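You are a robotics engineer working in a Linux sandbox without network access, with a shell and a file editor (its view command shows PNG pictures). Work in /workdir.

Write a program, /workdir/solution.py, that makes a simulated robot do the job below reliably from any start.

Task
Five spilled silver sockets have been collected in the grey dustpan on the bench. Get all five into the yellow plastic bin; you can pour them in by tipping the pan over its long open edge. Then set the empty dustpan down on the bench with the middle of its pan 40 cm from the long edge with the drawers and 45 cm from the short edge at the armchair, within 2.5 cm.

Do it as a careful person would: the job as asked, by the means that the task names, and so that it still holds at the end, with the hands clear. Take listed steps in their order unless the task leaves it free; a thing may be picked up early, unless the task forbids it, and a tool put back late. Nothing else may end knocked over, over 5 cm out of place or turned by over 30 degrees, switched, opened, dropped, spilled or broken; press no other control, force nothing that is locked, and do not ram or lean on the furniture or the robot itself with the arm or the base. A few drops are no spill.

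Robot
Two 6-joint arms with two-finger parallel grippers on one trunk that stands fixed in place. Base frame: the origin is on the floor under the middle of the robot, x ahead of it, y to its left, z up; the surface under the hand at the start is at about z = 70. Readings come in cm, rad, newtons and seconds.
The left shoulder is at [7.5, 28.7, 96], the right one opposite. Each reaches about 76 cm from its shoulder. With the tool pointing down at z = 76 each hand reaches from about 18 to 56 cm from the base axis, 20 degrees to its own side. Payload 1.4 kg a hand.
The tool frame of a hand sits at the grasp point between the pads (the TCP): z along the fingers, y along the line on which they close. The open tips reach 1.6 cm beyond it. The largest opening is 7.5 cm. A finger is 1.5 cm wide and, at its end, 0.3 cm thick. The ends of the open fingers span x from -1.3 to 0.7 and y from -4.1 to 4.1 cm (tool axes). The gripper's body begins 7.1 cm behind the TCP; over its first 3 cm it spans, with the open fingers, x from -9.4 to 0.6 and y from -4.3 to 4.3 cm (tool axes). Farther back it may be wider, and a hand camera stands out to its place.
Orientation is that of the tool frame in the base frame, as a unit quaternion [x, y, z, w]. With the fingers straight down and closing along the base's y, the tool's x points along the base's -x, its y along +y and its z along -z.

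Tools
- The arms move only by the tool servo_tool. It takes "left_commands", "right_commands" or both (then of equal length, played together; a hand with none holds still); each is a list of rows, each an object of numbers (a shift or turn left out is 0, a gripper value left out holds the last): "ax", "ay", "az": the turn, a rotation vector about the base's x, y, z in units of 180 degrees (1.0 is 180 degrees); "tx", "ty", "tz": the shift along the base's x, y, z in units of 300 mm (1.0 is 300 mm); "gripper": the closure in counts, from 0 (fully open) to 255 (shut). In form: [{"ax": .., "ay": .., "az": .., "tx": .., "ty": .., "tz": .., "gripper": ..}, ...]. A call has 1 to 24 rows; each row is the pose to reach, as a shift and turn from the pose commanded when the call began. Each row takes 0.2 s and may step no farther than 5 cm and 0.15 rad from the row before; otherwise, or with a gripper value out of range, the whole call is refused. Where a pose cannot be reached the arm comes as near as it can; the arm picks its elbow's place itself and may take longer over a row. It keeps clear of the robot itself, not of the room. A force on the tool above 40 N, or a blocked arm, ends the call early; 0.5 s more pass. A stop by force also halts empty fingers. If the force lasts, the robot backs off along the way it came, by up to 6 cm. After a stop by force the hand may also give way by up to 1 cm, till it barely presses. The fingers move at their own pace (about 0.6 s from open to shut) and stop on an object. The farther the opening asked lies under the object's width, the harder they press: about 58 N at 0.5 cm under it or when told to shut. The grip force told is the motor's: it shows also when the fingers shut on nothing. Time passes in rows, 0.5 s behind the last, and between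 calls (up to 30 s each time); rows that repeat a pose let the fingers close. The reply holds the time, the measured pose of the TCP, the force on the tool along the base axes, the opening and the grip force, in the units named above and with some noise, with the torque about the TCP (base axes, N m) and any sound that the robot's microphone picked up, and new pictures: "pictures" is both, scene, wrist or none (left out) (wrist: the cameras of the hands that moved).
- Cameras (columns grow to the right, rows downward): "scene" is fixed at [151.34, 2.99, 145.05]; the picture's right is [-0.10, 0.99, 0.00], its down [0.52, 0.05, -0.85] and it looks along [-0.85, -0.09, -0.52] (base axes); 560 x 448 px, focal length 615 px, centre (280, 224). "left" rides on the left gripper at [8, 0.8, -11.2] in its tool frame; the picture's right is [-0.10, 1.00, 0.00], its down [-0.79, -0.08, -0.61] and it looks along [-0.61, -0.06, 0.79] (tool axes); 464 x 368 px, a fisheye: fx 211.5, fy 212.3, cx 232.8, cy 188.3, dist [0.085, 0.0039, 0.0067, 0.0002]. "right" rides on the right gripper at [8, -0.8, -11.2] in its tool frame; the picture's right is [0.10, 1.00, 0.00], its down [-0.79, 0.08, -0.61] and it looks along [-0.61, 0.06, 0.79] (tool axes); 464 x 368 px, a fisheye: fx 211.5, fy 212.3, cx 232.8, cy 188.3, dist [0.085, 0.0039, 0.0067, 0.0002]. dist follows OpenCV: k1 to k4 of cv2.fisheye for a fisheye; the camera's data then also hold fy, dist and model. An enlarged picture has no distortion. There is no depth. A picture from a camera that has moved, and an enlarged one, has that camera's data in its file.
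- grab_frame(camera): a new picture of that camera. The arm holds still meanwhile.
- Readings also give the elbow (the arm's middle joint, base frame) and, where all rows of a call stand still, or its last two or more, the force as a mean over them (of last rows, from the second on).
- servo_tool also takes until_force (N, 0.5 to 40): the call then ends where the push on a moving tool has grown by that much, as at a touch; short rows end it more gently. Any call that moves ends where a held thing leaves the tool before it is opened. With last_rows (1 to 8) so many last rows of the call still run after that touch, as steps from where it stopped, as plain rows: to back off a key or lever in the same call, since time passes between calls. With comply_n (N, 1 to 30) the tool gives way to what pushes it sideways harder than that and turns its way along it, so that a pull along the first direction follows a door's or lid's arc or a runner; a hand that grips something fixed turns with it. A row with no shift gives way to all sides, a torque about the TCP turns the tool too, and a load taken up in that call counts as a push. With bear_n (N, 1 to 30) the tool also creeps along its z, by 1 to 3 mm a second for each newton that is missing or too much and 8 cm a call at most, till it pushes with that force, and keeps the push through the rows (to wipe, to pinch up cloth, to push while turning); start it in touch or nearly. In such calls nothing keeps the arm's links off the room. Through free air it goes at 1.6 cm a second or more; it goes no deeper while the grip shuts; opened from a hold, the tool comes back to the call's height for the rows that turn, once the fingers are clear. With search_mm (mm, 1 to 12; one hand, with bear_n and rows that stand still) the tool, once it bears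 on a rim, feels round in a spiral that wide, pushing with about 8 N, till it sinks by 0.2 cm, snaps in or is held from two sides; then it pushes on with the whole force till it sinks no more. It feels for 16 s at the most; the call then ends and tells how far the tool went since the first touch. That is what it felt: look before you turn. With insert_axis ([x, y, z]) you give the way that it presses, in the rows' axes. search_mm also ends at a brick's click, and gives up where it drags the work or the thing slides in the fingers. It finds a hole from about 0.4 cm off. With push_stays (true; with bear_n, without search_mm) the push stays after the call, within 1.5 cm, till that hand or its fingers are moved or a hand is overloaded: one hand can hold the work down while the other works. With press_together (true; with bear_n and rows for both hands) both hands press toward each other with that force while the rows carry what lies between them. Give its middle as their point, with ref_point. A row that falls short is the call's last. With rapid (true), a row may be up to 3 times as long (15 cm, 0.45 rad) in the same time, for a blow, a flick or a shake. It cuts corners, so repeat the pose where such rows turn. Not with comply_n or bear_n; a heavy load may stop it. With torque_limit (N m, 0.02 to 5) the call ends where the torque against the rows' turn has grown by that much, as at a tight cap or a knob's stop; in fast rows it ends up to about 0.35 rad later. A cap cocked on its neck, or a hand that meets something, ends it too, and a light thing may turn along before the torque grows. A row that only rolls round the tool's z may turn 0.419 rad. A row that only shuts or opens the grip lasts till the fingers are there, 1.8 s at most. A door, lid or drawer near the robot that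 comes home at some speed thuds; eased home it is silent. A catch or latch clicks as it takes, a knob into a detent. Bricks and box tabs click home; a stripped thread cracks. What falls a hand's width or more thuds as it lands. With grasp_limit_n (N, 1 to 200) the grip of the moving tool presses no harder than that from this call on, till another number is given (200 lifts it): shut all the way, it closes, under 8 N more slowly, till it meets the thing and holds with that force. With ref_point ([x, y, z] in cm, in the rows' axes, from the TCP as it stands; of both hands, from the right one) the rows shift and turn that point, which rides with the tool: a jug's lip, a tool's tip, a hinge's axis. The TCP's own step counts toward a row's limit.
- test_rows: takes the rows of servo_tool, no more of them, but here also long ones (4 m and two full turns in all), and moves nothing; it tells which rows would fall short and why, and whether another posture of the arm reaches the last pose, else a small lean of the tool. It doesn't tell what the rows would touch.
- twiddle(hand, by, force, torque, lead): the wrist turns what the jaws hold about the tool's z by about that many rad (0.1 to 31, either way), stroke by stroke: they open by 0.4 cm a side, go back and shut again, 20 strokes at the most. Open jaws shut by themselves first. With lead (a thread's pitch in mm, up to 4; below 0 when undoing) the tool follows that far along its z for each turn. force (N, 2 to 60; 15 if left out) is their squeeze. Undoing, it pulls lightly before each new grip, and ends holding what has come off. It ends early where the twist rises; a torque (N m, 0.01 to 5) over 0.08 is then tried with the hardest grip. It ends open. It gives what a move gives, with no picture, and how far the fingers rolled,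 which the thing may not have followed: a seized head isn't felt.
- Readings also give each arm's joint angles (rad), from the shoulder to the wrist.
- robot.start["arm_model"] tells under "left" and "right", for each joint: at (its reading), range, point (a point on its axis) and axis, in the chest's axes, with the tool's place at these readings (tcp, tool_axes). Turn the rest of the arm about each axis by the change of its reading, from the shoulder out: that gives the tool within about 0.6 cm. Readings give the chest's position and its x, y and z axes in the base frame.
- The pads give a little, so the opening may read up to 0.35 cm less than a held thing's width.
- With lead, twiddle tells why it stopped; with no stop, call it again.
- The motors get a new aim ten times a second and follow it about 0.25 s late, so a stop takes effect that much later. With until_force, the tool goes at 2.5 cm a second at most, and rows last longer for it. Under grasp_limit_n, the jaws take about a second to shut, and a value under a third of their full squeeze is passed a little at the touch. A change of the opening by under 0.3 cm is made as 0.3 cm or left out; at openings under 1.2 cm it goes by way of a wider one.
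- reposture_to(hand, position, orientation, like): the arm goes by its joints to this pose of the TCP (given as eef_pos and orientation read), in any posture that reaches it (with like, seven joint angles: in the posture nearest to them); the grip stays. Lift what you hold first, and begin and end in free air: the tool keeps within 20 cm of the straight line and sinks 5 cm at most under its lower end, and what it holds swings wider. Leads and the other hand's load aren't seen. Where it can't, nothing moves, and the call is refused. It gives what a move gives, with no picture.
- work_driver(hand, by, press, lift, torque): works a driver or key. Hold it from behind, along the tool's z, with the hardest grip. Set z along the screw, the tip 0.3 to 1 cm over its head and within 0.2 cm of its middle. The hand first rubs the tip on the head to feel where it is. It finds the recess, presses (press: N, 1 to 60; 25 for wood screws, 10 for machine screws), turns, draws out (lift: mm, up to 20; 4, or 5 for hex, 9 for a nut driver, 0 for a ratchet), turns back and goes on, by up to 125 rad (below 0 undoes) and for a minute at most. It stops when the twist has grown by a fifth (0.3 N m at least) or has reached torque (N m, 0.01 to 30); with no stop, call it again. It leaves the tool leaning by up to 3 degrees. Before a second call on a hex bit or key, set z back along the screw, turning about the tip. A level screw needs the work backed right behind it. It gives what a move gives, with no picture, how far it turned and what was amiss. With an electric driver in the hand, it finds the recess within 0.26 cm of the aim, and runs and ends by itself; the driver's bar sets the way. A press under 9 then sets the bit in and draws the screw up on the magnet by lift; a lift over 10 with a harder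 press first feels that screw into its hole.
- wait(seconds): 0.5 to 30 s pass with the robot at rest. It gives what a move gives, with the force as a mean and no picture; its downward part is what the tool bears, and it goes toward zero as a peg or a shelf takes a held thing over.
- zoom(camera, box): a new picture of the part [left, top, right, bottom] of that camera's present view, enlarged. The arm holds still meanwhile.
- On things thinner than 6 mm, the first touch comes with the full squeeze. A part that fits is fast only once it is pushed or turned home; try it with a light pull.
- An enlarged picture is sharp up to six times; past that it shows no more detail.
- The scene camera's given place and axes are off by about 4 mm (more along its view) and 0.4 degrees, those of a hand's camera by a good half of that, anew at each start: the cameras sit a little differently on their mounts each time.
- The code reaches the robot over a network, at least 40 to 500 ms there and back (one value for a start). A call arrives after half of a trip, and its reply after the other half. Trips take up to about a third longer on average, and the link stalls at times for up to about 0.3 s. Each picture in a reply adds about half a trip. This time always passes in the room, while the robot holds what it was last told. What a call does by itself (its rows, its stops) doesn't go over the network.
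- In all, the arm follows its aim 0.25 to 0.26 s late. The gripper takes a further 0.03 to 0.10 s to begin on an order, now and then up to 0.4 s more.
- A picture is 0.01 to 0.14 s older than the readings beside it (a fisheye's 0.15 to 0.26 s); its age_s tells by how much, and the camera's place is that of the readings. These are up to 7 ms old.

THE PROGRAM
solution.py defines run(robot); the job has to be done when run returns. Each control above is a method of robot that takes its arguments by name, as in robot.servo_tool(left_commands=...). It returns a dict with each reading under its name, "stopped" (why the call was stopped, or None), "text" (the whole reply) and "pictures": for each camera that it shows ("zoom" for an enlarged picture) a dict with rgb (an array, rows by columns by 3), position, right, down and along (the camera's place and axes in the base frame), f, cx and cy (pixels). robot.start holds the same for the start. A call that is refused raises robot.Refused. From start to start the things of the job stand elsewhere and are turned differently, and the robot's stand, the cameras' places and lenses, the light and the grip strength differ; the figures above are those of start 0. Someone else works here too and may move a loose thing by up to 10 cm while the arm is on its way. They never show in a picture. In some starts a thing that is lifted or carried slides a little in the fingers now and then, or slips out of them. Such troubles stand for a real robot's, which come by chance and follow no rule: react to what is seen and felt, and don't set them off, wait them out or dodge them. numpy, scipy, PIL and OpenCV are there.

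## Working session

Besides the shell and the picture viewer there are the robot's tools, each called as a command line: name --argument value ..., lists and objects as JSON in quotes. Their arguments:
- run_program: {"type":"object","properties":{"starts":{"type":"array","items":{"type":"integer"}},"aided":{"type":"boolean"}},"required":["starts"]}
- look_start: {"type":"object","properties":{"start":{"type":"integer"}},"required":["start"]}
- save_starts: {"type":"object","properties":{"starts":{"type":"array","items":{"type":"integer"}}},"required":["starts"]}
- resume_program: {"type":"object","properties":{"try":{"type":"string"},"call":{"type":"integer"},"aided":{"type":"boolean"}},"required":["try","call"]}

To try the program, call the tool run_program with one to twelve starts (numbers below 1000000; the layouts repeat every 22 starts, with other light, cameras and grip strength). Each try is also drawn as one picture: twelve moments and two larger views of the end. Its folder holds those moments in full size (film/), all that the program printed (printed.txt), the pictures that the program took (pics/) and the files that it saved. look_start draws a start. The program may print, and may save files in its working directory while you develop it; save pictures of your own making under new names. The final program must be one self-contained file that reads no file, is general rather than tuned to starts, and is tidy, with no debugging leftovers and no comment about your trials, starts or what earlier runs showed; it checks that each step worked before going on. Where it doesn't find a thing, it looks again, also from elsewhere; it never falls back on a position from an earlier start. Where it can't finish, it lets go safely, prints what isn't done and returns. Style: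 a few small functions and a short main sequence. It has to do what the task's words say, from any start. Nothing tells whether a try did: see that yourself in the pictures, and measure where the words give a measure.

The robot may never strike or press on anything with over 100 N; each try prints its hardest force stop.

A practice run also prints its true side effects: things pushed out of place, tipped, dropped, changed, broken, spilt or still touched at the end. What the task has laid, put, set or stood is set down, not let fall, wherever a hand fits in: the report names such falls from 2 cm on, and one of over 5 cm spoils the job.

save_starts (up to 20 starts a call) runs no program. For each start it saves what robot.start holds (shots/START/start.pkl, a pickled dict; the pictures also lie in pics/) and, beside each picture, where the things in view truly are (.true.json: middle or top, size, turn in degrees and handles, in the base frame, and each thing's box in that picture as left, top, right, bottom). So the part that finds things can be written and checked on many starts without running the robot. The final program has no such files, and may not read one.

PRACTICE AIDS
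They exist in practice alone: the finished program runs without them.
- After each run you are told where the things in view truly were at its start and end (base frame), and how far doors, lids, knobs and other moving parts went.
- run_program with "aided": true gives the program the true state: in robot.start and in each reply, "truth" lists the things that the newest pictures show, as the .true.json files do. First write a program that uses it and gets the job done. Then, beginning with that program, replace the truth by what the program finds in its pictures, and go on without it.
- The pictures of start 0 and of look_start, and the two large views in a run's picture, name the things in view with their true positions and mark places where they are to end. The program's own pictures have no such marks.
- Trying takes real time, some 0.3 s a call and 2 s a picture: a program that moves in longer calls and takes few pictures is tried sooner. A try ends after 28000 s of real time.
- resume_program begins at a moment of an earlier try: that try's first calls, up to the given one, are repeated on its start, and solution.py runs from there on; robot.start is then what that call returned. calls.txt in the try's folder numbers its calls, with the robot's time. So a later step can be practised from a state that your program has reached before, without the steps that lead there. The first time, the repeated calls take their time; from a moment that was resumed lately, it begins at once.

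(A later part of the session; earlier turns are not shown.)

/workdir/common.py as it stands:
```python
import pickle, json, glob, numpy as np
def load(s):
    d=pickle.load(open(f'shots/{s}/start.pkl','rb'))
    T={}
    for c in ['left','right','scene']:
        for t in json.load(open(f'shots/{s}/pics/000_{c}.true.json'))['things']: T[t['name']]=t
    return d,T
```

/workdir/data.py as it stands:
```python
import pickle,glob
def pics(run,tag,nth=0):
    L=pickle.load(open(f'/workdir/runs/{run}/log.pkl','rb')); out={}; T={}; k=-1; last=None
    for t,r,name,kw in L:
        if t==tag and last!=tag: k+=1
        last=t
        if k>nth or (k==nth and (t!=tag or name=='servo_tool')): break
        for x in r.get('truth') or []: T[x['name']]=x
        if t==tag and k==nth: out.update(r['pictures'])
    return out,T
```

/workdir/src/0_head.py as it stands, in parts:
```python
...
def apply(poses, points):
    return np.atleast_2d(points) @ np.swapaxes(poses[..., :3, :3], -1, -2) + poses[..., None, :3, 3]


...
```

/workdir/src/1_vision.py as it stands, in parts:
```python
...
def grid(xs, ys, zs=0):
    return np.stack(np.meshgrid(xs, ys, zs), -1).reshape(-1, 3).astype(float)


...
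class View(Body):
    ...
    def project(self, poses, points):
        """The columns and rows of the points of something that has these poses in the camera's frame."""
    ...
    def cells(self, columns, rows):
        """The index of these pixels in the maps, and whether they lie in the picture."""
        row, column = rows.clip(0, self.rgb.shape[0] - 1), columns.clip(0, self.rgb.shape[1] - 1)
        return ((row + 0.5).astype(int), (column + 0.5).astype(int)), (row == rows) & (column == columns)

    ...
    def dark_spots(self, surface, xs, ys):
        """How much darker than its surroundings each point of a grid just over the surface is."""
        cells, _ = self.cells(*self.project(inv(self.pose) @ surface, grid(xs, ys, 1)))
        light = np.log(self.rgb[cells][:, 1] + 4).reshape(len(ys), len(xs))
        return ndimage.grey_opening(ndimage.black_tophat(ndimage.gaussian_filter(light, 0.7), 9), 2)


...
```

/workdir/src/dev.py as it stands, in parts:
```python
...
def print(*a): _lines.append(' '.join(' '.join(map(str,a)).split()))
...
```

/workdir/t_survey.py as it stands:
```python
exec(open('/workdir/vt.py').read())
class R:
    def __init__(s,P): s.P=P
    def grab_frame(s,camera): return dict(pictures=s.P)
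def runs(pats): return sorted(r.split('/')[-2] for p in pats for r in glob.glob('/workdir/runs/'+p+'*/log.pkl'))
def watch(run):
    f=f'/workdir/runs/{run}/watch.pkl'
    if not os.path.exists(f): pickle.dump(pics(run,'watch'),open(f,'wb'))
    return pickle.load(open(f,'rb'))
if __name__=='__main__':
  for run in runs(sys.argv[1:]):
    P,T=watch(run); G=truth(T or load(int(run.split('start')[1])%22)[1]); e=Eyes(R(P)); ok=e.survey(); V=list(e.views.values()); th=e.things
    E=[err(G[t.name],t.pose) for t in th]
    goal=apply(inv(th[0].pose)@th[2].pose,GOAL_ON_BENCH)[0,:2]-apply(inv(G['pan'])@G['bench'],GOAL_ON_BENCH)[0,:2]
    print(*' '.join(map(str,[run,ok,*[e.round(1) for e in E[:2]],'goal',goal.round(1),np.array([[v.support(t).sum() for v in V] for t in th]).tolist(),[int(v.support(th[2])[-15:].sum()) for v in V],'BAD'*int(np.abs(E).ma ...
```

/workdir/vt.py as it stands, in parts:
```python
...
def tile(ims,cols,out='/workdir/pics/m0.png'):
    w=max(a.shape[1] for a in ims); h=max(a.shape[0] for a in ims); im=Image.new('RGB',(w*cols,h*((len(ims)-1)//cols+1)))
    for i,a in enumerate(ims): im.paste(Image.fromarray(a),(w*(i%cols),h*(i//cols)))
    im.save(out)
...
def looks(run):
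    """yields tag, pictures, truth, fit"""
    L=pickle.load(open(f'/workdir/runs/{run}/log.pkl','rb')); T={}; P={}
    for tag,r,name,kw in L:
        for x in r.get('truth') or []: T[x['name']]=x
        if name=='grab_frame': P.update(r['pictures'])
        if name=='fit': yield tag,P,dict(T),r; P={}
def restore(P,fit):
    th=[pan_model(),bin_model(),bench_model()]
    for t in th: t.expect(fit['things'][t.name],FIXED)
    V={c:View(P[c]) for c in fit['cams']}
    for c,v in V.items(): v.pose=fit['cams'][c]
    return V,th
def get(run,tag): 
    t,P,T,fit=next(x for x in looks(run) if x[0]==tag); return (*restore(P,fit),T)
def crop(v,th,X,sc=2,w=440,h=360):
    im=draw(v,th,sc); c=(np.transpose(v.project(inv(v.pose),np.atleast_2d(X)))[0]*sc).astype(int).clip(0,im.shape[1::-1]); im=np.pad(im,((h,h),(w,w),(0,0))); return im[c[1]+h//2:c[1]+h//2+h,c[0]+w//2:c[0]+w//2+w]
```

run_program --starts '[66,75,79,85,61,77]' --aided true

```text
start 66: the program ran to its end; ended at 202 s after 148 calls; force stops 0; side effects: none; picture: runs/014_start66/film.png
truly, at the start (base frame, cm): 19 mm socket middle [39.6, 7.1, 71.8], turned -45.0 degrees; parts bin middle [61.7, -24.2, 76.2], turned 4.0 degrees; 17 mm socket middle [45.2, 7.1, 71.8], turned -45.0 degrees; 13 mm socket middle [39.6, 12.7, 71.7], turned -45.0 degrees; 10 mm socket middle [39.6, 1.4, 71.8], turned -45.0 degrees; 8 mm socket middle [33.9, 7.1, 71.7], turned -45.0 degrees; dustpan middle [36.9, 9.7, 73.2], turned -45.0 degrees; repair bench top top [79.2, 11.3, 70.0], turned -45.0 degrees; lever paddle middle [18.5, 32.6, 70.7], turned -45.0 degrees; worn castor middle [54.1, 36.6, 122.9], turned -45.0 degrees; worn castor wheel middle [54.3, 36.4, 124.5], turned to -0.0 degrees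 (shut 0.0, open 360.0); steel parts dish middle [3.5, 31.8, 72.1], turned -45.0 degrees; tool drawer middle [17.9, 26.9, 59.1], slid to 0.0 (shut 0.0, open 33.0)
truly, at the end (base frame, cm): parts bin middle [61.8, -24.2, 76.2], turned 4.0 degrees; dustpan middle [59.2, 17.8, 73.2], turned -31.0 degrees; repair bench top top [79.2, 11.3, 70.0], turned -45.0 degrees; worn castor middle [54.1, 36.6, 122.9], turned -45.0 degrees; worn castor wheel middle [54.3, 36.4, 124.5], turned to -0.0 degrees (shut 0.0, open 360.0); lever paddle middle [18.5, 32.6, 70.7], turned -45.0 degrees; steel parts dish middle [3.5, 31.8, 72.1], turned -45.0 degrees
truly, parts that move: worn castor wheel turns from 0 (shut) to 360 (open) degrees: -0 at the start, -0 to -0 on the way, -0 at the end; tool drawer slides from 0 (shut) to 330 (open) mm: 0 at the start, 0 to 0 on the way, 0 at the end; third castor wheel turns from 0 (shut) to 360 (open) degrees: -0 at the start, -0 to -0 on the way, -0 at the end; parts drawer slides from 0 (shut) to 330 (open) mm: 0 at the start, 0 to 0 on the way, 0 at the end; spray bottle trigger turns from 0 (shut) to 20 (open) degrees: -0 at the start, -0 to -0 on the way, -0 at the end; spare castor wheel turns from 0 (shut) to 360 (open) degrees: -0 at the start, -0 to -0 on the way, -0 at the end; gas lift socket turns from 0 (shut) to 12 (open) degrees: -0 at the start, -0 to -0 on the way, -0 at the end; raised staple slides from 0 (shut) to 4 (open) mm: 0 at the start, 0 to 0 on the way, 0 at the end

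start 75: the program ran to its end; ended at 149 s after 122 calls; force stops 0; side effects: none; picture: runs/014_start75/film.png
truly, at the start (base frame, cm): 19 mm socket middle [43.1, 3.6, 71.8], turned -45.0 degrees; parts bin middle [63.9, -29.3, 76.2], turned 127.0 degrees; 17 mm socket middle [48.8, 3.6, 71.8], turned -45.0 degrees; 13 mm socket middle [43.1, 9.2, 71.7], turned -45.0 degrees; 10 mm socket middle [43.1, -2.1, 71.8], turned -45.0 degrees; 8 mm socket middle [37.5, 3.6, 71.7], turned -45.0 degrees; dustpan middle [40.5, 6.2, 73.2], turned -45.0 degrees; repair bench top top [82.7, 7.8, 70.0], turned -45.0 degrees; lever paddle middle [22.0, 29.1, 70.7], turned -45.0 degrees; steel parts dish middle [7.1, 28.3, 72.1], turned -45.0 degrees; castor middle [28.4, 48.3, 122.9], turned -45.0 degrees; third castor wheel middle [28.7, 48.0, 124.5], turned to -0.0 degrees (shut 0.0, open 360.0); tool drawer middle [21.4, 23.4, 59.1], slid to 0.0 (shut 0.0, open 33.0); worn castor middle [57.6, 33.1, 122.9], turned -45.0 degrees
truly, at the end (base frame, cm): parts bin middle [63.9, -29.4, 76.2], turned 127.0 degrees; dustpan middle [63.5, 14.5, 73.2], turned -46.0 degrees; repair bench top top [82.7, 7.8, 70.0], turned -45.0 degrees; castor middle [28.4, 48.3, 122.9], turned -45.0 degrees; third castor wheel middle [28.7, 48.0, 124.5], turned to -0.0 degrees (shut 0.0, open 360.0); lever paddle middle [22.0, 29.1, 70.7], turned -45.0 degrees; worn castor middle [57.6, 33.1, 122.9], turned -45.0 degrees; worn castor wheel middle [57.9, 32.9, 124.5], turned to -0.0 degrees (shut 0.0, open 360.0); steel parts dish middle [7.1, 28.3, 72.1], turned -45.0 degrees; sponge middle [10.6, 46.0, 71.6]
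truly, parts that move: third castor wheel turns from 0 (shut) to 360 (open) degrees: -0 at the start, -0 to -0 on the way, -0 at the end; tool drawer slides from 0 (shut) to 330 (open) mm: 0 at the start, 0 to 0 on the way, 0 at the end; worn castor wheel turns from 0 (shut) to 360 (open) degrees: -0 at the start, -0 to -0 on the way, -0 at the end; parts drawer slides from 0 (shut) to 330 (open) mm: 0 at the start, 0 to 0 on the way, 0 at the end; spray bottle trigger turns from 0 (shut) to 20 (open) degrees: -0 at the start, -0 to -0 on the way, -0 at the end; gas lift column slides from 0 (shut) to 100 (open) mm: 69.2 at the start, 69.2 to 69.2 on the way, 69.2 at the end; gas lift socket turns from 0 (shut) to 12 (open) degrees: -0 at the start, -0 to -0 on the way, -0 at the end

start 79: the program ran to its end; ended at 179 s after 127 calls; force stops 0; side effects: none; picture: runs/014_start79/film.png
truly, at the start (base frame, cm): 19 mm socket middle [46.7, 0.0, 71.8], turned -45.0 degrees; parts bin middle [66.1, -30.1, 76.2], turned 128.0 degrees; 17 mm socket middle [52.3, 0.0, 71.8], turned -45.0 degrees; 13 mm socket middle [46.7, 5.7, 71.7], turned -45.0 degrees; 10 mm socket middle [46.7, -5.6, 71.8], turned -45.0 degrees; 8 mm socket middle [41.0, 0.0, 71.7], turned -45.0 degrees; dustpan middle [44.0, 2.7, 73.2], turned -45.0 degrees; repair bench top top [86.3, 4.2, 70.0], turned -45.0 degrees; lever paddle middle [25.6, 25.6, 70.7], turned -45.0 degrees; steel parts dish middle [10.6, 24.7, 72.1], turned -45.0 degrees; tool drawer middle [25.0, 19.9, 59.1], slid to 0.0 (shut 0.0, open 33.0)
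truly, at the end (base frame, cm): parts bin middle [66.1, -30.1, 76.2], turned 128.0 degrees; 17 mm socket middle [63.6, -34.8, 71.4], turned 13.0 degrees; 13 mm socket middle [64.3, -29.4, 71.2], turned -77.0 degrees; 8 mm socket middle [72.6, -32.7, 71.3], turned -52.0 degrees; dustpan middle [67.0, 11.5, 73.2], turned -46.0 degrees; repair bench top top [86.3, 4.2, 70.0], turned -45.0 degrees; castor middle [32.0, 44.7, 122.9], turned -45.0 degrees; third castor wheel middle [32.2, 44.5, 124.5], turned to -0.0 degrees (shut 0.0, open 360.0); lever paddle middle [25.6, 25.6, 70.7], turned -45.0 degrees; steel parts dish middle [10.6, 24.7, 72.1], turned -45.0 degrees; worn castor middle [61.2, 29.5, 122.9], turned -45.0 degrees; sponge middle [14.1, 42.4, 71.6]; worn castor wheel middle [61.4, 29.3, 124.5], turned to -0.0 degrees (shut 0.0, open 360.0)
truly, parts that move: tool drawer slides from 0 (shut) to 330 (open) mm: 0 at the start, 0 to 0 on the way, 0 at the end; worn castor wheel turns from 0 (shut) to 360 (open) degrees: -0 at the start, -0 to -0 on the way, -0 at the end; third castor wheel turns from 0 (shut) to 360 (open) degrees: -0 at the start, -0 to -0 on the way, -0 at the end; parts drawer slides from 0 (shut) to 330 (open) mm: 0 at the start, 0 to 0 on the way, 0 at the end; spray bottle trigger turns from 0 (shut) to 20 (open) degrees: -0 at the start, -0 to -0 on the way, -0 at the end; gas lift column slides from 0 (shut) to 100 (open) mm: 69.2 at the start, 69.2 to 69.2 on the way, 69.2 at the end; gas lift socket turns from 0 (shut) to 12 (open) degrees: -0 at the start, -0 to -0 on the way, -0 at the end

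start 85: the program ran to its end; ended at 106 s after 88 calls; force stops 0; side effects: none; picture: runs/014_start85/film.png
truly, at the start (base frame, cm): 19 mm socket middle [48.0, 17.0, 71.8], turned -90.0 degrees; parts bin middle [42.0, -10.6, 76.2], turned 62.0 degrees; 17 mm socket middle [52.0, 13.0, 71.8], turned -90.0 degrees; 13 mm socket middle [52.0, 21.0, 71.7], turned -90.0 degrees; 10 mm socket middle [44.0, 13.0, 71.8], turned -90.0 degrees; 8 mm socket middle [44.0, 21.0, 71.7], turned -90.0 degrees; dustpan middle [48.0, 20.8, 73.2], turned -90.0 degrees; repair bench top top [79.0, -8.0, 70.0], turned -90.0 degrees
truly, at the end (base frame, cm): 19 mm socket middle [39.1, -15.4, 71.5], turned -122.0 degrees; parts bin middle [42.0, -10.7, 76.2], turned 62.0 degrees; 17 mm socket middle [34.9, -10.3, 71.4], turned 139.0 degrees; 13 mm socket middle [49.7, -15.8, 71.3], turned 51.0 degrees; 10 mm socket middle [44.6, -18.8, 71.2], turned -125.0 degrees; 8 mm socket middle [38.0, -11.8, 71.2], turned -49.0 degrees; dustpan middle [70.2, 11.5, 73.2], turned -90.0 degrees; repair bench top top [79.0, -8.0, 70.0], turned -90.0 degrees; spray bottle trigger middle [59.4, -36.6, 92.5], turned to -0.0 degrees (shut 0.0, open 20.0)
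truly, parts that move: spray bottle trigger turns from 0 (shut) to 20 (open) degrees: -0 at the start, -0 to -0 on the way, -0 at the end; tool drawer slides from 0 (shut) to 330 (open) mm: 0 at the start, 0 to 0 on the way, 0 at the end; parts drawer slides from 0 (shut) to 330 (open) mm: 0 at the start, 0 to 0 on the way, 0 at the end; worn castor wheel turns from 0 (shut) to 360 (open) degrees: -0 at the start, -0 to -0 on the way, -0 at the end

start 61: the program ran to its end; ended at 156 s after 121 calls; force stops 0; side effects: none; picture: runs/014_start61/film.png
truly, at the start (base frame, cm): 19 mm socket middle [46.7, 7.1, 71.8], turned -45.0 degrees; parts bin middle [62.5, -18.8, 76.2], turned 125.0 degrees; 17 mm socket middle [52.3, 7.1, 71.8], turned -45.0 degrees; 13 mm socket middle [46.7, 12.7, 71.7], turned -45.0 degrees; 10 mm socket middle [46.7, 1.4, 71.8], turned -45.0 degrees; 8 mm socket middle [41.0, 7.1, 71.7], turned -45.0 degrees; dustpan middle [44.0, 9.7, 73.2], turned -45.0 degrees; repair bench top top [86.3, 11.3, 70.0], turned -45.0 degrees; lever paddle middle [25.6, 32.6, 70.7], turned -45.0 degrees; steel parts dish middle [10.6, 31.8, 72.1], turned -45.0 degrees; worn castor middle [61.2, 36.6, 122.9], turned -45.0 degrees; tool drawer middle [25.0, 26.9, 59.1], slid to 0.0 (shut 0.0, open 33.0); worn castor wheel middle [61.4, 36.4, 124.5], turned to -0.0 degrees (shut 0.0, open 360.0)
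truly, at the end (base frame, cm): 19 mm socket middle [64.9, -23.4, 71.5], turned 11.0 degrees; parts bin middle [62.5, -18.8, 76.2], turned 125.0 degrees; 13 mm socket middle [69.5, -19.4, 71.2], turned 149.0 degrees; 10 mm socket middle [58.3, -27.4, 71.2], turned -91.0 degrees; 8 mm socket middle [59.2, -20.0, 71.2], turned -123.0 degrees; dustpan middle [66.4, 19.0, 73.2], turned -45.0 degrees; repair bench top top [86.3, 11.3, 70.0], turned -45.0 degrees; castor middle [32.0, 51.8, 122.9], turned -45.0 degrees; third castor wheel middle [32.2, 51.6, 124.5], turned to -0.0 degrees (shut 0.0, open 360.0); lever paddle middle [25.6, 32.6, 70.7], turned -45.0 degrees; steel parts dish middle [10.6, 31.8, 72.1], turned -45.0 degrees; worn castor middle [61.2, 36.6, 122.9], turned -45.0 degrees; worn castor wheel middle [61.4, 36.4, 124.5], turned to -0.0 degrees (shut 0.0, open 360.0)
truly, parts that move: tool drawer slides from 0 (shut) to 330 (open) mm: 0 at the start, 0 to 0 on the way, 0 at the end; worn castor wheel turns from 0 (shut) to 360 (open) degrees: -0 at the start, -0 to -0 on the way, -0 at the end; third castor wheel turns from 0 (shut) to 360 (open) degrees: -0 at the start, -0 to -0 on the way, -0 at the end; parts drawer slides from 0 (shut) to 330 (open) mm: 0 at the start, 0 to 0 on the way, 0 at the end; gas lift socket turns from 0 (shut) to 12 (open) degrees: -0 at the start, -0 to -0 on the way, -0 at the end; gas lift column slides from 0 (shut) to 100 (open) mm: 69.2 at the start, 69.2 to 69.2 on the way, 69.2 at the end

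start 77: the program ran to its end; ended at 156 s after 121 calls; force stops 0; side effects: none; picture: runs/014_start77/film.png
truly, at the start (base frame, cm): 19 mm socket middle [46.7, 7.1, 71.8], turned -45.0 degrees; parts bin middle [60.6, -13.3, 76.2], turned -40.0 degrees; 17 mm socket middle [52.3, 7.1, 71.8], turned -45.0 degrees; 13 mm socket middle [46.7, 12.8, 71.7], turned -45.0 degrees; 10 mm socket middle [46.7, 1.4, 71.8], turned -45.0 degrees; 8 mm socket middle [41.0, 7.1, 71.7], turned -45.0 degrees; dustpan middle [44.0, 9.8, 73.2], turned -45.0 degrees; repair bench top top [86.3, 11.3, 70.0], turned -45.0 degrees; lever paddle middle [25.5, 32.6, 70.7], turned -45.0 degrees; steel parts dish middle [10.6, 31.8, 72.1], turned -45.0 degrees; tool drawer middle [25.0, 27.0, 59.1], slid to 0.0 (shut 0.0, open 33.0)
truly, at the end (base frame, cm): 19 mm socket middle [64.1, -17.1, 71.5], turned 160.0 degrees; parts bin middle [60.7, -13.4, 76.2], turned -40.0 degrees; 17 mm socket middle [60.1, -22.8, 71.4], turned 135.0 degrees; 13 mm socket middle [66.0, -15.4, 71.8], turned -101.0 degrees; 10 mm socket middle [66.3, -10.8, 71.2], turned -154.0 degrees; 8 mm socket middle [57.7, -20.0, 71.2], turned -27.0 degrees; dustpan middle [65.5, 17.2, 73.2], turned -30.0 degrees; repair bench top top [86.3, 11.3, 70.0], turned -45.0 degrees; castor middle [31.9, 51.8, 122.9], turned -45.0 degrees; third castor wheel middle [32.2, 51.6, 124.5], turned to -0.0 degrees (shut 0.0, open 360.0); lever paddle middle [25.5, 32.6, 70.7], turned -45.0 degrees; steel parts dish middle [10.6, 31.8, 72.1], turned -45.0 degrees; worn castor middle [61.2, 36.6, 122.9], turned -45.0 degrees; worn castor wheel middle [61.4, 36.4, 124.5], turned to -0.0 degrees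 (shut 0.0, open 360.0)
truly, parts that move: tool drawer slides from 0 (shut) to 330 (open) mm: 0 at the start, 0 to 0 on the way, 0 at the end; third castor wheel turns from 0 (shut) to 360 (open) degrees: -0 at the start, -0 to -0 on the way, -0 at the end; worn castor wheel turns from 0 (shut) to 360 (open) degrees: -0 at the start, -0 to -0 on the way, -0 at the end; parts drawer slides from 0 (shut) to 330 (open) mm: 0 at the start, 0 to 0 on the way, 0 at the end; gas lift socket turns from 0 (shut) to 12 (open) degrees: -0 at the start, -0 to -0 on the way, -0 at the end
```

```bash
cd /workdir; python3 summ.py 014; grep -h "corner\|spots" runs/014*/log.txt | cut -c1-250; grep -v "^#" runs/014_start66/log.txt | cut -c1-200
```

```text
014_start61 maxerr 0.4cm 3deg goalerr [-0.7  0.4] grasps 2 thuds 2 notseen 2 reach 0 tool [ 0.1 -0.6 -0.4 -0.6 1.9 -0.9]
     The dustpan is emptied over the bin.
     The dustpan is at the asked place.
014_start66 maxerr 0.6cm 2deg goalerr [-0.1  0.9] grasps 3 thuds 4 notseen 1 reach 0 tool [ 0. -1.4 -1. -5.3 -0.2 -0.3]
     Trouble: the fingers missed the dustpan
     The dustpan is emptied over the bin.
     The dustpan is at the asked place.
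014_start75 maxerr 0.4cm 3deg goalerr [0.5 0.1] grasps 2 thuds 3 notseen 0 reach 0 tool [ 0.9 -1.2 -0.5 0.5 3.6 -3.2]
     The dustpan is emptied over the bin.
     The dustpan is at the asked place.
014_start77 maxerr 0.6cm 2deg goalerr [-0.3 -0. ] grasps 2 thuds 4 notseen 0 reach 0 tool [-1. -0.3 0.3 0.2 -0.5 0.1]
     The dustpan is emptied over the bin.
     The dustpan is at the asked place.
014_start79 maxerr 0.4cm 4deg goalerr [-0.   0.4] grasps 2 thuds 4 notseen 1 reach 0 tool [-0.4 0.4 0.9 2.6 -2.2 -1.4]
     The dustpan is emptied over the bin.
     The dustpan is at the asked place.
014_start85 maxerr 0.7cm 3deg goalerr [-0.7  0.2] grasps 1 thuds 4 notseen 0 reach 0 tool [ 0.2 0.3 -0.6 2.8 3.7 -0. ]
     The dustpan is emptied over the bin.
     The dustpan is at the asked place.
watch ok pan [47.6 6.3 70. ][-45.1 0. 0. ] bin [ 61.5 -18. ] 125 [[81, 82, 83], [72, 64, 69]] ERR [-0.5 0.7 0. 0. 0. -0.1] [-1. 0.8] goal [70. 15.2] corner [2, 0, 12]
L99 spots 0.03
L99 spots 0.1
watch NOTSEEN pan [41.1 6.1 70. ][-44.9 0. 0. ] bin [ 61.7 -23.3] 3 [[85, 82, 80], [45, 64, 58]] ERR [0.1 0.5 0. 0. 0. 0.1] [0. 0.9] goal [76.6 6.3] corner [0, 0, 0]
L1 ok pan [41.4 5.7 70. ][-44.8 0. 0. ] bin [ 61.9 -23.7] 3 [[86, 80, 81], [47, 69, 61]] ERR [0.4 0.1 0. 0. 0. 0.2] [0.2 0.5] goal [64.3 14.3] corner [4, 0, 12]
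L99 spots 0.2
L99 spots 0.13
watch ok pan [45.2 2. 70. ][-45. 0. 0.] bin [ 64.5 -29.5] 128 [[81, 87, 79], [55, 60, 66]] ERR [ 0.6 -0.1 0. 0. 0. 0. ] [ 0.6 -0.2] goal [68.3 10.2] corner [8, 10, 2]
L99 spots 0.1
L99 spots 0.12
watch ok pan [47.2 5.6 70. ][-45. 0. 0.] bin [ 59.9 -13.3] -40 [[70, 84, 78], [74, 56, 74]] ERR [-0.9 -0.1 0. 0. 0. 0. ] [-0.7 -0. ] goal [69.8 14.5] corner [0, 0, 15]
L99 spots 0.06
L99 spots 0.18
watch NOTSEEN pan [47.6 -0.9 70. ][-44.6 0. 0. ] bin [ 65.3 -29.3] 128 [[84, 80, 78], [70, 59, 71]] ERR [-0.5 0.5 0. 0. 0. 0.4] [-0.8 0.8] goal [76.6 6.3] corner [2, 0, 0]
L1 ok pan [48. -1.3 70. ][-44.9 0. 0. ] bin [ 65.8 -29.6] 129 [[84, 84, 78], [71, 47, 50]] ERR [-0.1 0.1 0. 0. 0. 0.1] [-0.3 0.5] goal [70.7 7.4] corner [5, 0, 15]
L99 spots 0.05
L99 spots 0.08
watch ok pan [48.5 15.4 70. ][-90. 0. 0.] bin [ 42.6 -10.2] 62 [[87, 71, 57], [80, 67, 73]] ERR [ 0.5 0.4 0. 0. 0. -0. ] [0.6 0.4] goal [70.6 5.7] corner [14, 11, 15]
L99 spots 0.07
watch NOTSEEN pan [41.1 6.1 70. ][-44.9 0. 0. ] bin [ 61.7 -23.3] 3 [[85, 82, 80], [45, 64, 58]] ERR [0.1 0.5 0. 0. 0. 0.1] [0. 0.9] goal [76.6 6.3] corner [0, 0, 0]
L1 ok pan [41.4 5.7 70. ][-44.8 0. 0. ] bin [ 61.9 -23.7] 3 [[86, 80, 81], [47, 69, 61]] ERR [0.4 0.1 0. 0. 0. 0.2] [0.2 0.5] goal [64.3 14.3] corner [4, 0, 12]
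L2 ok pan [41.5 5.7 70. ][-44.9 0. 0. ] bin [ 61.9 -23.7] 3 [[85, 57, 48], [47, 14, 0]] ERR [0.5 0.1 0. 0. 0. 0.1] [0.2 0.5]
toolerr [ 0.8 -1.6 -1.3 -4.3 -0.5 -0. ]
L3 ok pan [41.5 5.7 70. ][-44.8 0. 0. ] bin [ 61.9 -23.7] 3 [[87, 43, 39], [46, 53, 0]] ERR [0.5 0.1 0. 0. 0. 0.2] [0.2 0.5]
toolerr [ 0. -1.4 -1. -5.3 -0.2 -0.3]
L4 ok pan [41.6 6.1 70. ][-45.6 0. 0. ] bin [ 61.9 -23.6] 3 [[86, 48, 37], [51, 61, 0]] ERR [0.4 0.1 0. 0. 0. 0.4] [0.2 0.6]
toolerr [ 0.6 -1.1 -1.3 -5.1 -0.6 -0.6]
Trouble: the fingers missed the dustpan
L5 ok pan [41.5 6.2 70. ][-45.7 0. 0. ] bin [ 61.9 -23.8] 3 [[86, 79, 77], [52, 69, 57]] ERR [0.4 0.1 0. 0. 0. 0.3] [0.2 0.4]
L6 ok pan [41.5 6.1 70. ][-46. 0. 0.] bin [ 61.8 -23.7] 3 [[89, 58, 51], [49, 15, 0]] ERR [ 0.4 -0. 0. 0. 0. -0. ] [0.1 0.5]
toolerr [ 1.4 -1. -1.8 -5.2 -0.8 -1.6]
L7 ok pan [41.5 6.1 70. ][-46.1 0. 0. ] bin [ 61.9 -23.6] 3 [[87, 58, 36], [58, 19, 0]] ERR [ 0.3 -0.1 0. 0. 0. -0.1] [0.2 0.6]
toolerr [ 0.3 -1. -1.2 -6.1 -0.2 -1. ]
L8 ok pan [41.7 6.5 70. ][-46.4 0. 0. ] bin [ 61.9 -23.7] 3 [[79, 53, 26], [48, 68, 0]] ERR [0.4 0.1 0. 0. 0. 0.6] [0.2 0.5]
toolerr [-1.7 1.4 -1.4 -4.3 -0.9 6.9]
L9 ok pan [43.3 8. 70.7][-40.9 -4.2 0.7] bin [ 61.8 -23.7] 3 [[76, 56], [50, 68]] ERR [ 0.4 -0.1 -0. 0.6 -0.3 0.1] [0.1 0.5]
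L10 ok pan [45.5 10.3 75.3][-45.2 -8.6 6.6] bin [ 61.8 -23.7] 3 [[79, 54], [51, 60]] ERR [ 0.4 -0.2 -0. 0.4 -0.2 -0.5] [0.1 0.5]
L11 ok pan [45.9 10.6 88.8][-45.3 -8.9 7. ] bin [ 61.9 -23.6] 3 [[83, 60], [58, 6]] ERR [ 0.6 -0.3 0. -0.3 0.3 -0.1] [0.2 0.6]
L12 ok pan [53.4 -8.1 88.7][-29.6 -0.2 8.6] bin [ 61.7 -23.6] 2 [[78, 42], [54, 26]] ERR [ 0.3 -0.1 -0.1 1. -0.3 -0.9] [0. 0.6]
L13 ok pan [56. -8.5 91.8][-25.4 -2.4 29.4] bin [ 61.8 -23.8] 3 [[81, 42], [53, 48]] ERR [ 0.6 0. -0.1 0.2 -0. 0.3] [0.1 0.4]
L14 ok pan [56.4 -9.7 90.7][-26.4 10.3 28.4] bin [ 61.8 -23.7] 3 [[78, 28], [44, 51]] ERR [ 0.7 0.1 0. 0.4 -0.2 0.3] [0.1 0.5]
L15 ok pan [ 57.8 -10.3 93.9][-26. 19.4 28.7] bin [ 61.8 -23.8] 3 [[79, 40], [48, 65]] ERR [ 0.3 0. -0.2 0.2 -0.8 0. ] [0.1 0.4]
L16 ok pan [ 59.5 -10.8 95.3][-25.6 28.4 29.4] bin [ 62. -23.8] 3 [[84, 39], [51, 63]] ERR [ 0.3 0.1 -0.2 -0.1 -0.9 0.2] [0.2 0.4]
L17 ok pan [ 61.2 -12. 95.7][-26.3 40.1 28. ] bin [ 62. -23.8] 3 [[83, 47], [45, 67]] ERR [-0.1 0.1 -0.3 -0.1 -0.8 -0.4] [0.2 0.4]
L18 ok pan [54.4 -8.6 89. ][-23.8 1.5 -0.6] bin [ 62. -23.8] 3 [[76, 46], [55, 34]] ERR [ 0.3 -0.1 -0.1 0.9 -0.6 -0.6] [0.2 0.4]
L19 ok pan [62.8 12.1 86.3][-28.5 -3.2 -1.9] bin [ 61.9 -23.8] 4 [[79, 60], [58, 64]] ERR [ 0.6 -0.2 0.1 0.2 -0.2 -0.2] [0.1 0.4]
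L20 ok pan [63.9 13.4 73.4][-31.2 -0.8 -5.1] bin [ 61.9 -23.8] 3 [[80, 54], [55, 48]] ERR [ 0.4 -0.1 0.2 0.3 -0.6 -0. ] [0.1 0.4]
L21 ok pan [64. 14.7 71. ][-31. 0.1 -2.1] bin [ 61.8 -23.8] 4 [[84, 48], [49, 37]] ERR [ 0.2 -0.3 0.2 0.6 -0.9 -0.9] [0. 0.4]
L22 ok pan [64.3 15. 70. ][-30.2 0. 0. ] bin [ 61.9 -23.8] 3 [[84, 83, 68], [57, 66, 61]] ERR [ 0.2 -0.2 0. 0. 0. -0.2] [0.1 0.4]
L99 spots 0.2
L23 ok pan [64.2 15.1 70. ][-29.9 0. 0. ] bin [ 61.9 -23.8] 3 [[83, 78, 65], [58, 49, 57]] ERR [ 0.1 -0.1 0. 0. 0. 0.1] [0.1 0.4]
toolerr [ 0. -0.5 0.5 2.9 -4.6 -2.9]
L24 ok pan [64.2 15. 70. ][-30.2 0. 0. ] bin [ 62. -23.8] 3 [[86, 57, 63], [56, 44, 62]] ERR [ 0.1 -0.2 0. 0. 0. -0.2] [0.2 0.4]
toolerr [ 0. -0.4 0.4 2.6 -4.6 -3. ]
L25 ok pan [64.2 15.1 70. ][-29.9 0. 0. ] bin [ 62. -23.8] 4 [[85, 37, 59], [57, 46, 61]] ERR [ 0.1 -0.1 0. 0. 0. 0.1] [0.2 0.4]
toolerr [ 0.1 -0.3 0.4 2.6 -4.4 -3. ]
L26 ok pan [62.5 15.3 70.6][-29.4 2.5 -1. ] bin [ 62.1 -23.8] 3 [[85, 66], [56, 62]] ERR [ 0.2 -0.1 -0. -0.5 -0. 0.6] [0.3 0.4]
L27 ok pan [63.2 15.2 72.2][-30.1 2.5 -0.8] bin [ 62. -23.8] 3 [[87, 65], [56, 60]] ERR [ 0.2 -0.1 0. -0.7 -0. 0.5] [0.2 0.4]
L28 ok pan [64.2 15. 73.3][-30. 0.5 0.2] bin [ 62. -23.8] 3 [[88, 67], [56, 61]] ERR [ 0.1 -0.2 -0. -0. -0.3 -0.2] [0.2 0.4]
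L29 ok pan [65.1 14.8 72.8][-30.3 -1.3 0.9] bin [ 61.9 -23.9] 3 [[85, 60], [57, 59]] ERR [ 0.1 0. 0. 1.5 -1.2 0. ] [0.1 0.3]
L30 ok pan [64.3 14.7 70. ][-30.7 0. 0. ] bin [ 62.1 -23.8] 3 [[87, 80, 71], [55, 66, 63]] ERR [ 0.1 -0.1 0. 0. 0. 0.3] [0.3 0.4]
L99 spots 0.13
The dustpan is emptied over the bin.
The dustpan is at the asked place.
```

```bash
cd /workdir && cat > t_vp.py <<'E'
exec(open('/workdir/t_survey.py').read().split("if __name__")[0])
ims=[]
for run in runs(sys.argv[1:]):
    for tag,c in [('pre1','right'),('pre2','right'),('post1','right'),('post2','right'),('post1','left')]:
        ims.append(np.array(pics(run,tag)[0][c]['rgb'])[:250,30:-30])
tile(ims,5)
E
python3 t_vp.py 014
```

```text
(no output)
```

View /workdir/pics/m0.png

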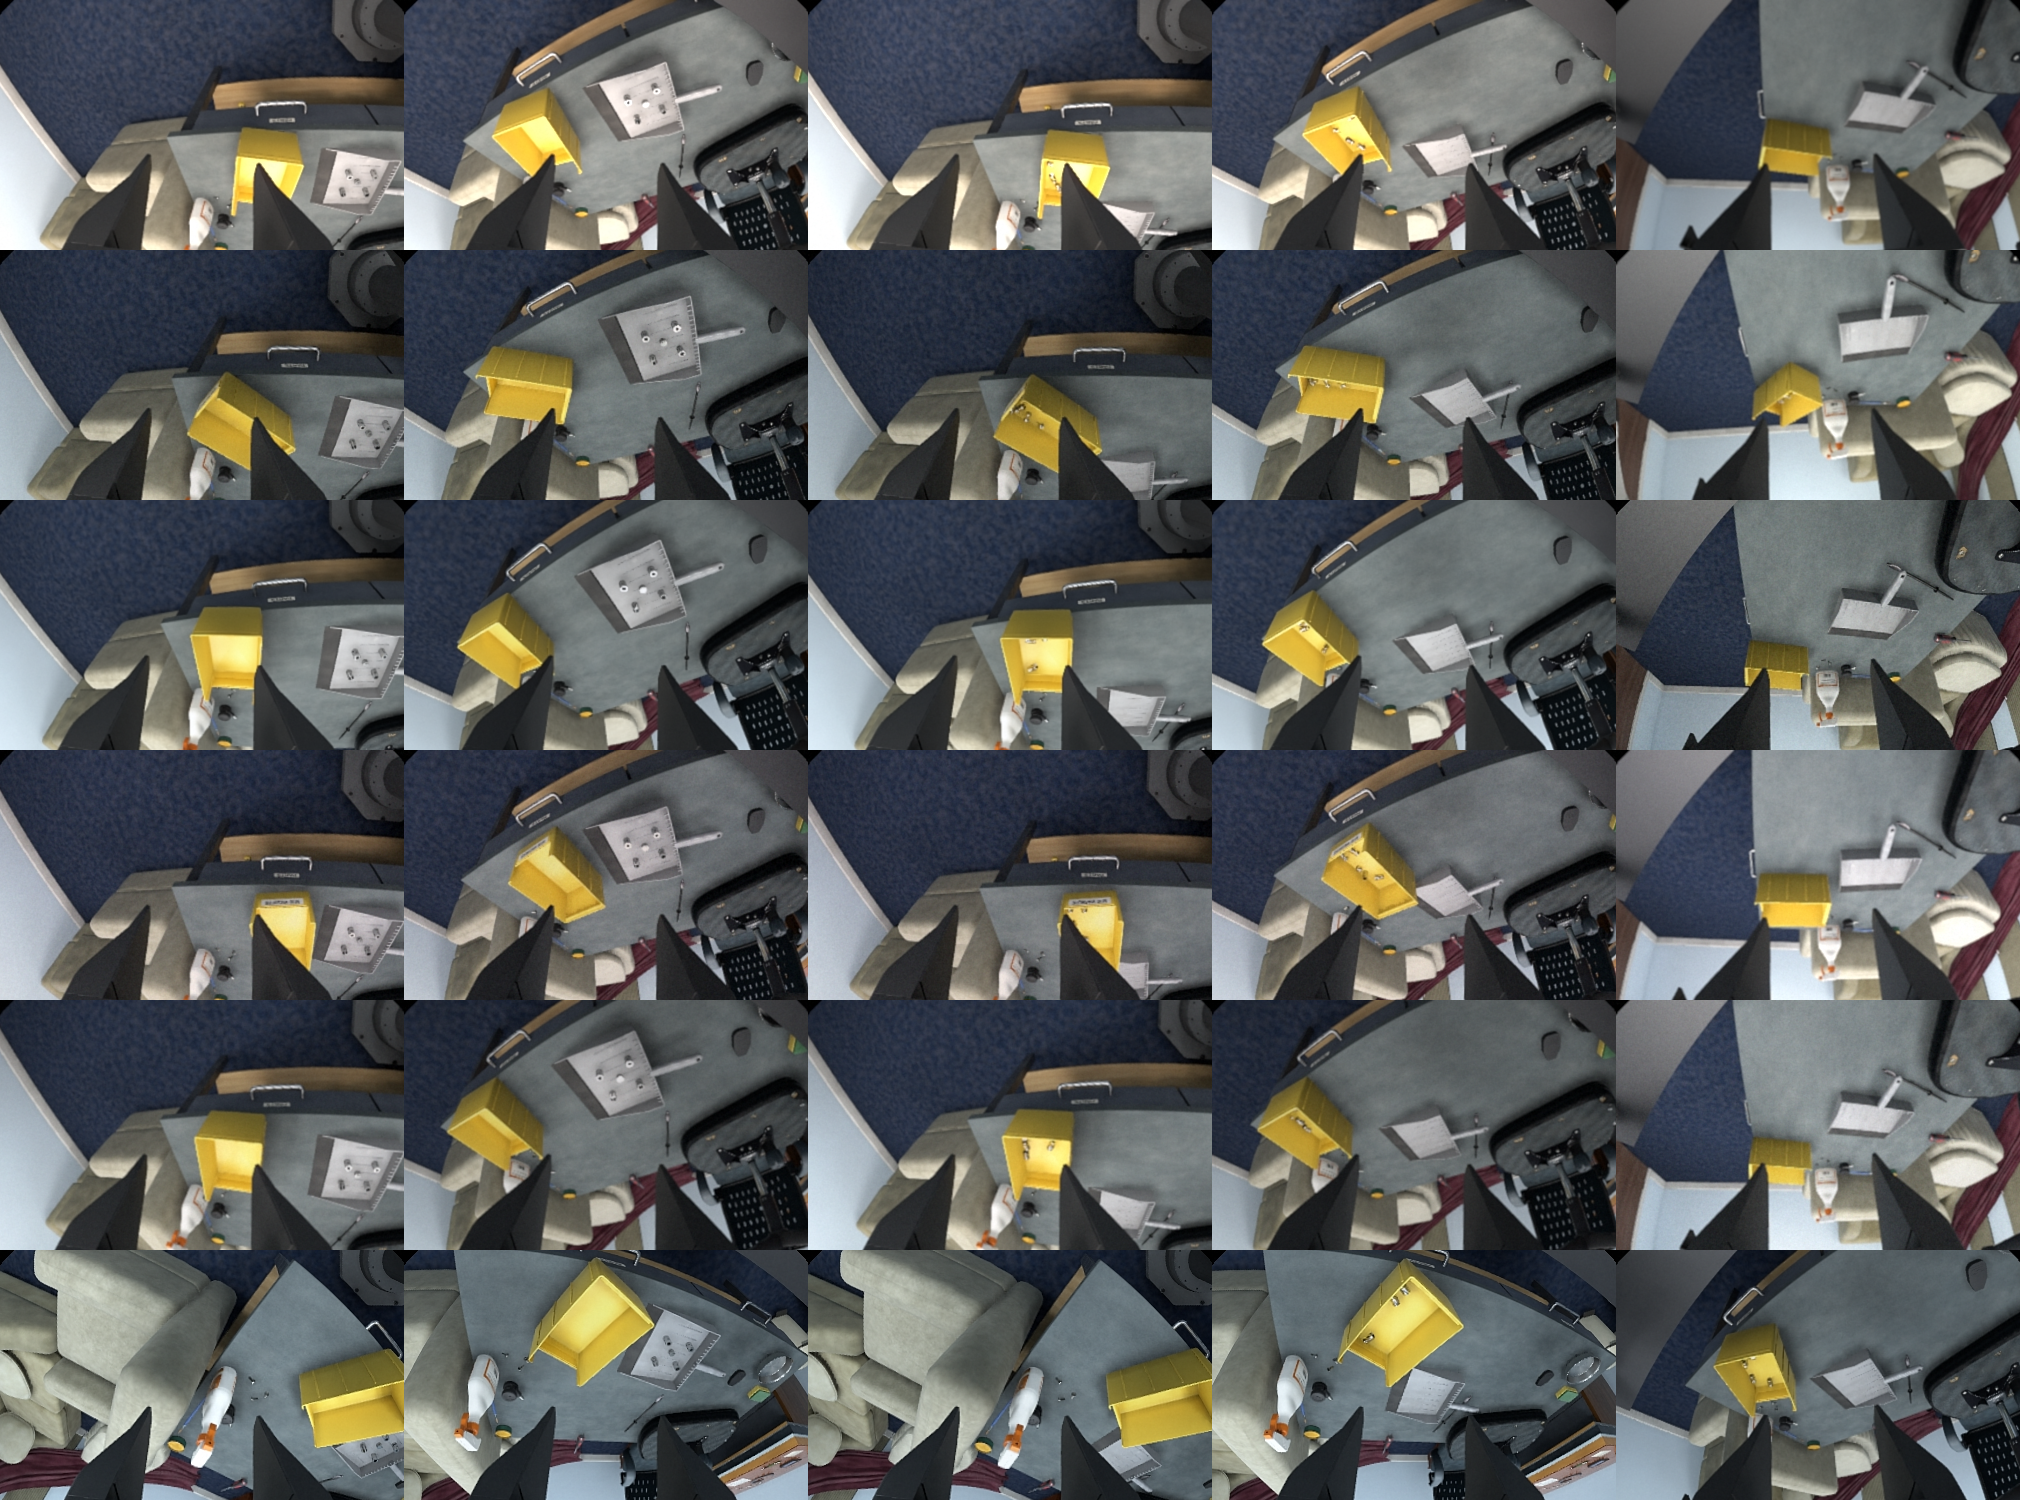

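```bash
cd /workdir && grep -B9 -A22 "missed" runs/014_start66/log.txt | grep "^#" | cut -c1-200; grep -h "right 3 t\|left 3 t" runs/01[234]*/log.txt | grep -o "open [0-2].*" | sort | uniq -c | tr '\n' ' '; cat > t_floor2.py <<'E'
exec(open('/workdir/t_survey.py').read().split("if __name__")[0])
ims=[]
for run in runs(sys.argv[1:]):
    lines=open(f'runs/{run}/log.txt').read().split('\n'); tags=[a.split()[0] for a,b in zip(lines,lines[1:]) if 'spots' in b]
    for tag,P,T,fit in looks(run):
        if tag not in tags: continue
        V,th=restore(P,fit); xs, ys = np.arange(-12, 10, 0.5), np.arange(-14.25, 14.5, 0.5)
        B=[v.dark_spots(th[0].pose,xs,ys) for v in V.values()]; M=np.median(B,0)[8:-8,8:-8]; i,j=np.unravel_index(M.argmax(),M.shape)
        print(run,tag,M.max().round(2),xs[j+8],ys[i+8])
        if M.max()>.125:
            for v,b in zip(V.values(),B):
                c,_=v.cells(*v.project(inv(v.pose)@th[0].pose,grid(xs,ys,1))); ims+=[cv2.resize(a,None,fx=5,fy=5,interpolation=0) for a in (np.uint8(v.rgb[c]).reshape(len(ys),-1,3),np.dstack([np.uint8((b*600).clip(0,255))]*3))]
tile(ims,6)
E
python3 t_floor2.py 014
```

```text
#26 right 6 t 42.6 [32.7 13.5 79.3] F [ 0 -1 1] open 4.5
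#30 right 7 t 46.5 [32. 14. 78.2] F [ 1 -1 9] open 4.5
#34 right 3 t 49.9 [32. 14. 78.2] F [ 0 -1 10] open 0.0
#35 right 3 t 51.8 [32. 14. 78.2] F [-1 -2 9] open 4.5
#36 right 13 t 55.0 [34. 15.1 88.5] F [ 0 2 -2] open 4.5
#37 right 19 t 59.5 [ 21. -26.2 109.4] F [-1 1 -4] open 7.5
#38 left 7 t 61.6 [ 21.1 26.1 110.6] F [1 1 1] open 7.5
#42 right 16 t 67.6 [33.4 12.2 92.9] F [-3 -4 -1] open 4.5
#43 right 8 t 69.9 [33.7 12.9 83.9] F [-2 -3 2] open 4.5
#47 right 6 t 73.7 [32.2 13.6 79.9] F [1 0 1] open 4.5
#51 right 7 t 77.8 [29.2 10.7 73.5] F [0 0 3] open 4.5
#55 right 3 t 81.3 [29.4 10.5 73.4] F [-1 1 1] open 0.28
#56 right 8 t 83.6 [30.1 11.7 73.6] F [-2 -3 -1] open 0.28
#59 right 8 t 87.0 [32.4 14.6 76.9] F [-1 -2 -3] open 0.28
#62 right 16 t 91.9 [32.8 14.8 90.3] F [ 1 0 -6] open 0.28
#65 right 14 t 96.4 [37.2 2.5 91.3] F [ 6 6 -3] open 0.28
      2 open 0.0       5 open 0.26       8 open 0.27       6 open 0.28       1 open 0.29       7 open 2.16       7 open 2.17       4 open 2.18 014_start61 L17 0.03 -6.5 0.25
014_start61 L25 0.1 -8.0 -10.25
014_start66 L22 0.2 -8.0 -10.25
014_start66 L30 0.13 -8.0 -10.25
014_start75 L17 0.1 -8.0 -10.25
014_start75 L25 0.12 -8.0 -10.25
014_start77 L17 0.06 -8.0 2.75
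014_start77 L25 0.18 5.5 -10.25
014_start79 L18 0.05 -7.0 7.25
014_start79 L26 0.08 -7.0 -10.25
014_start85 L17 0.07 0.5 -10.25
```

View /workdir/pics/m0.png

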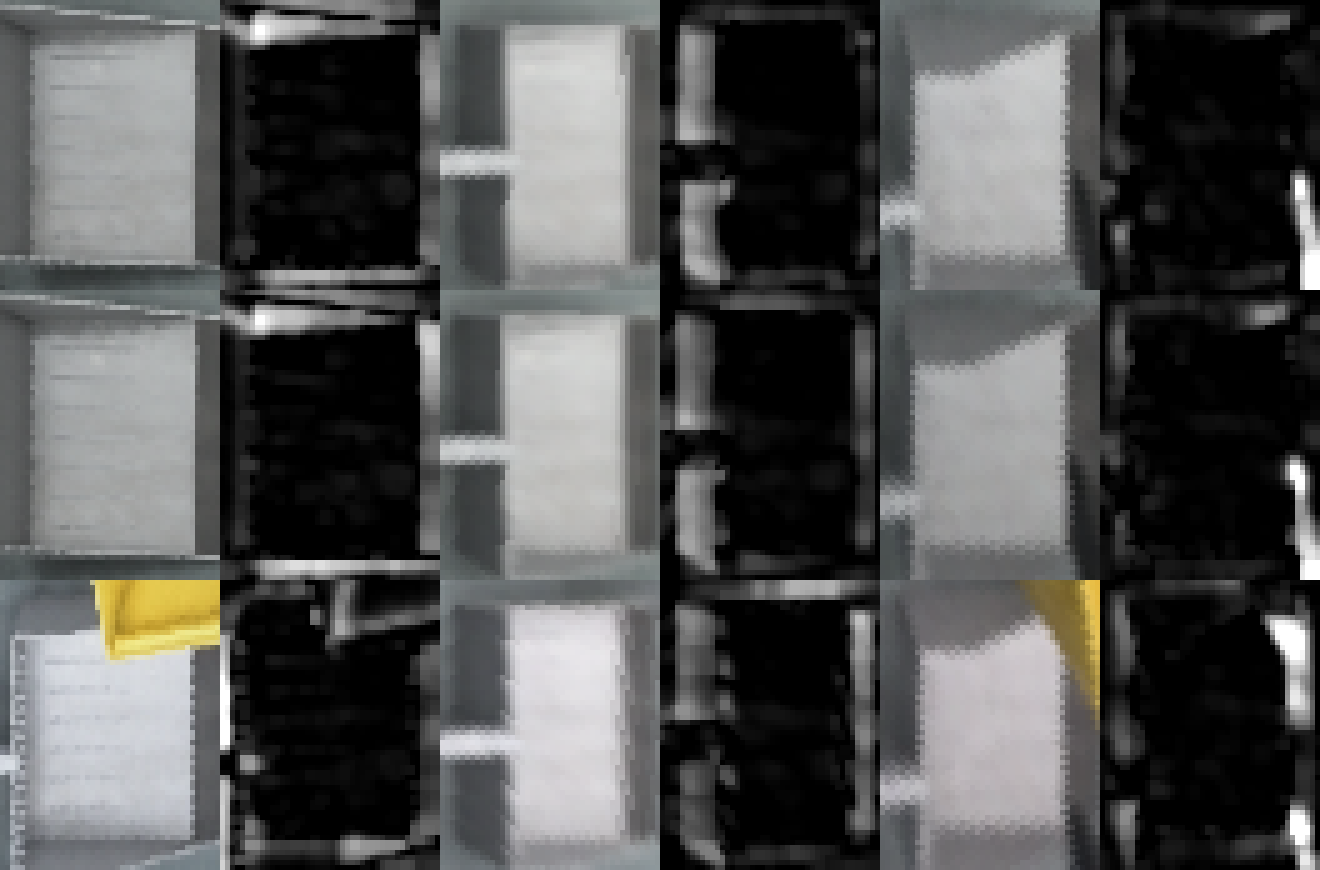

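```bash
cd /workdir && cat > t_show.py <<'E'
exec(open('/workdir/vt.py').read())
run=sys.argv[1]; ims=[]
for tag in sys.argv[2:]:
    V,th,T=get(run,tag)
    for c,v in V.items(): ims.append(crop(v,[],apply(th[0].pose,[-10,-5,5]),sc=4 if c=='scene' else 2,w=560,h=440))
tile(ims,3)
E
python3 t_show.py 014_start66 L4 L8
```

```text
(no output)
```

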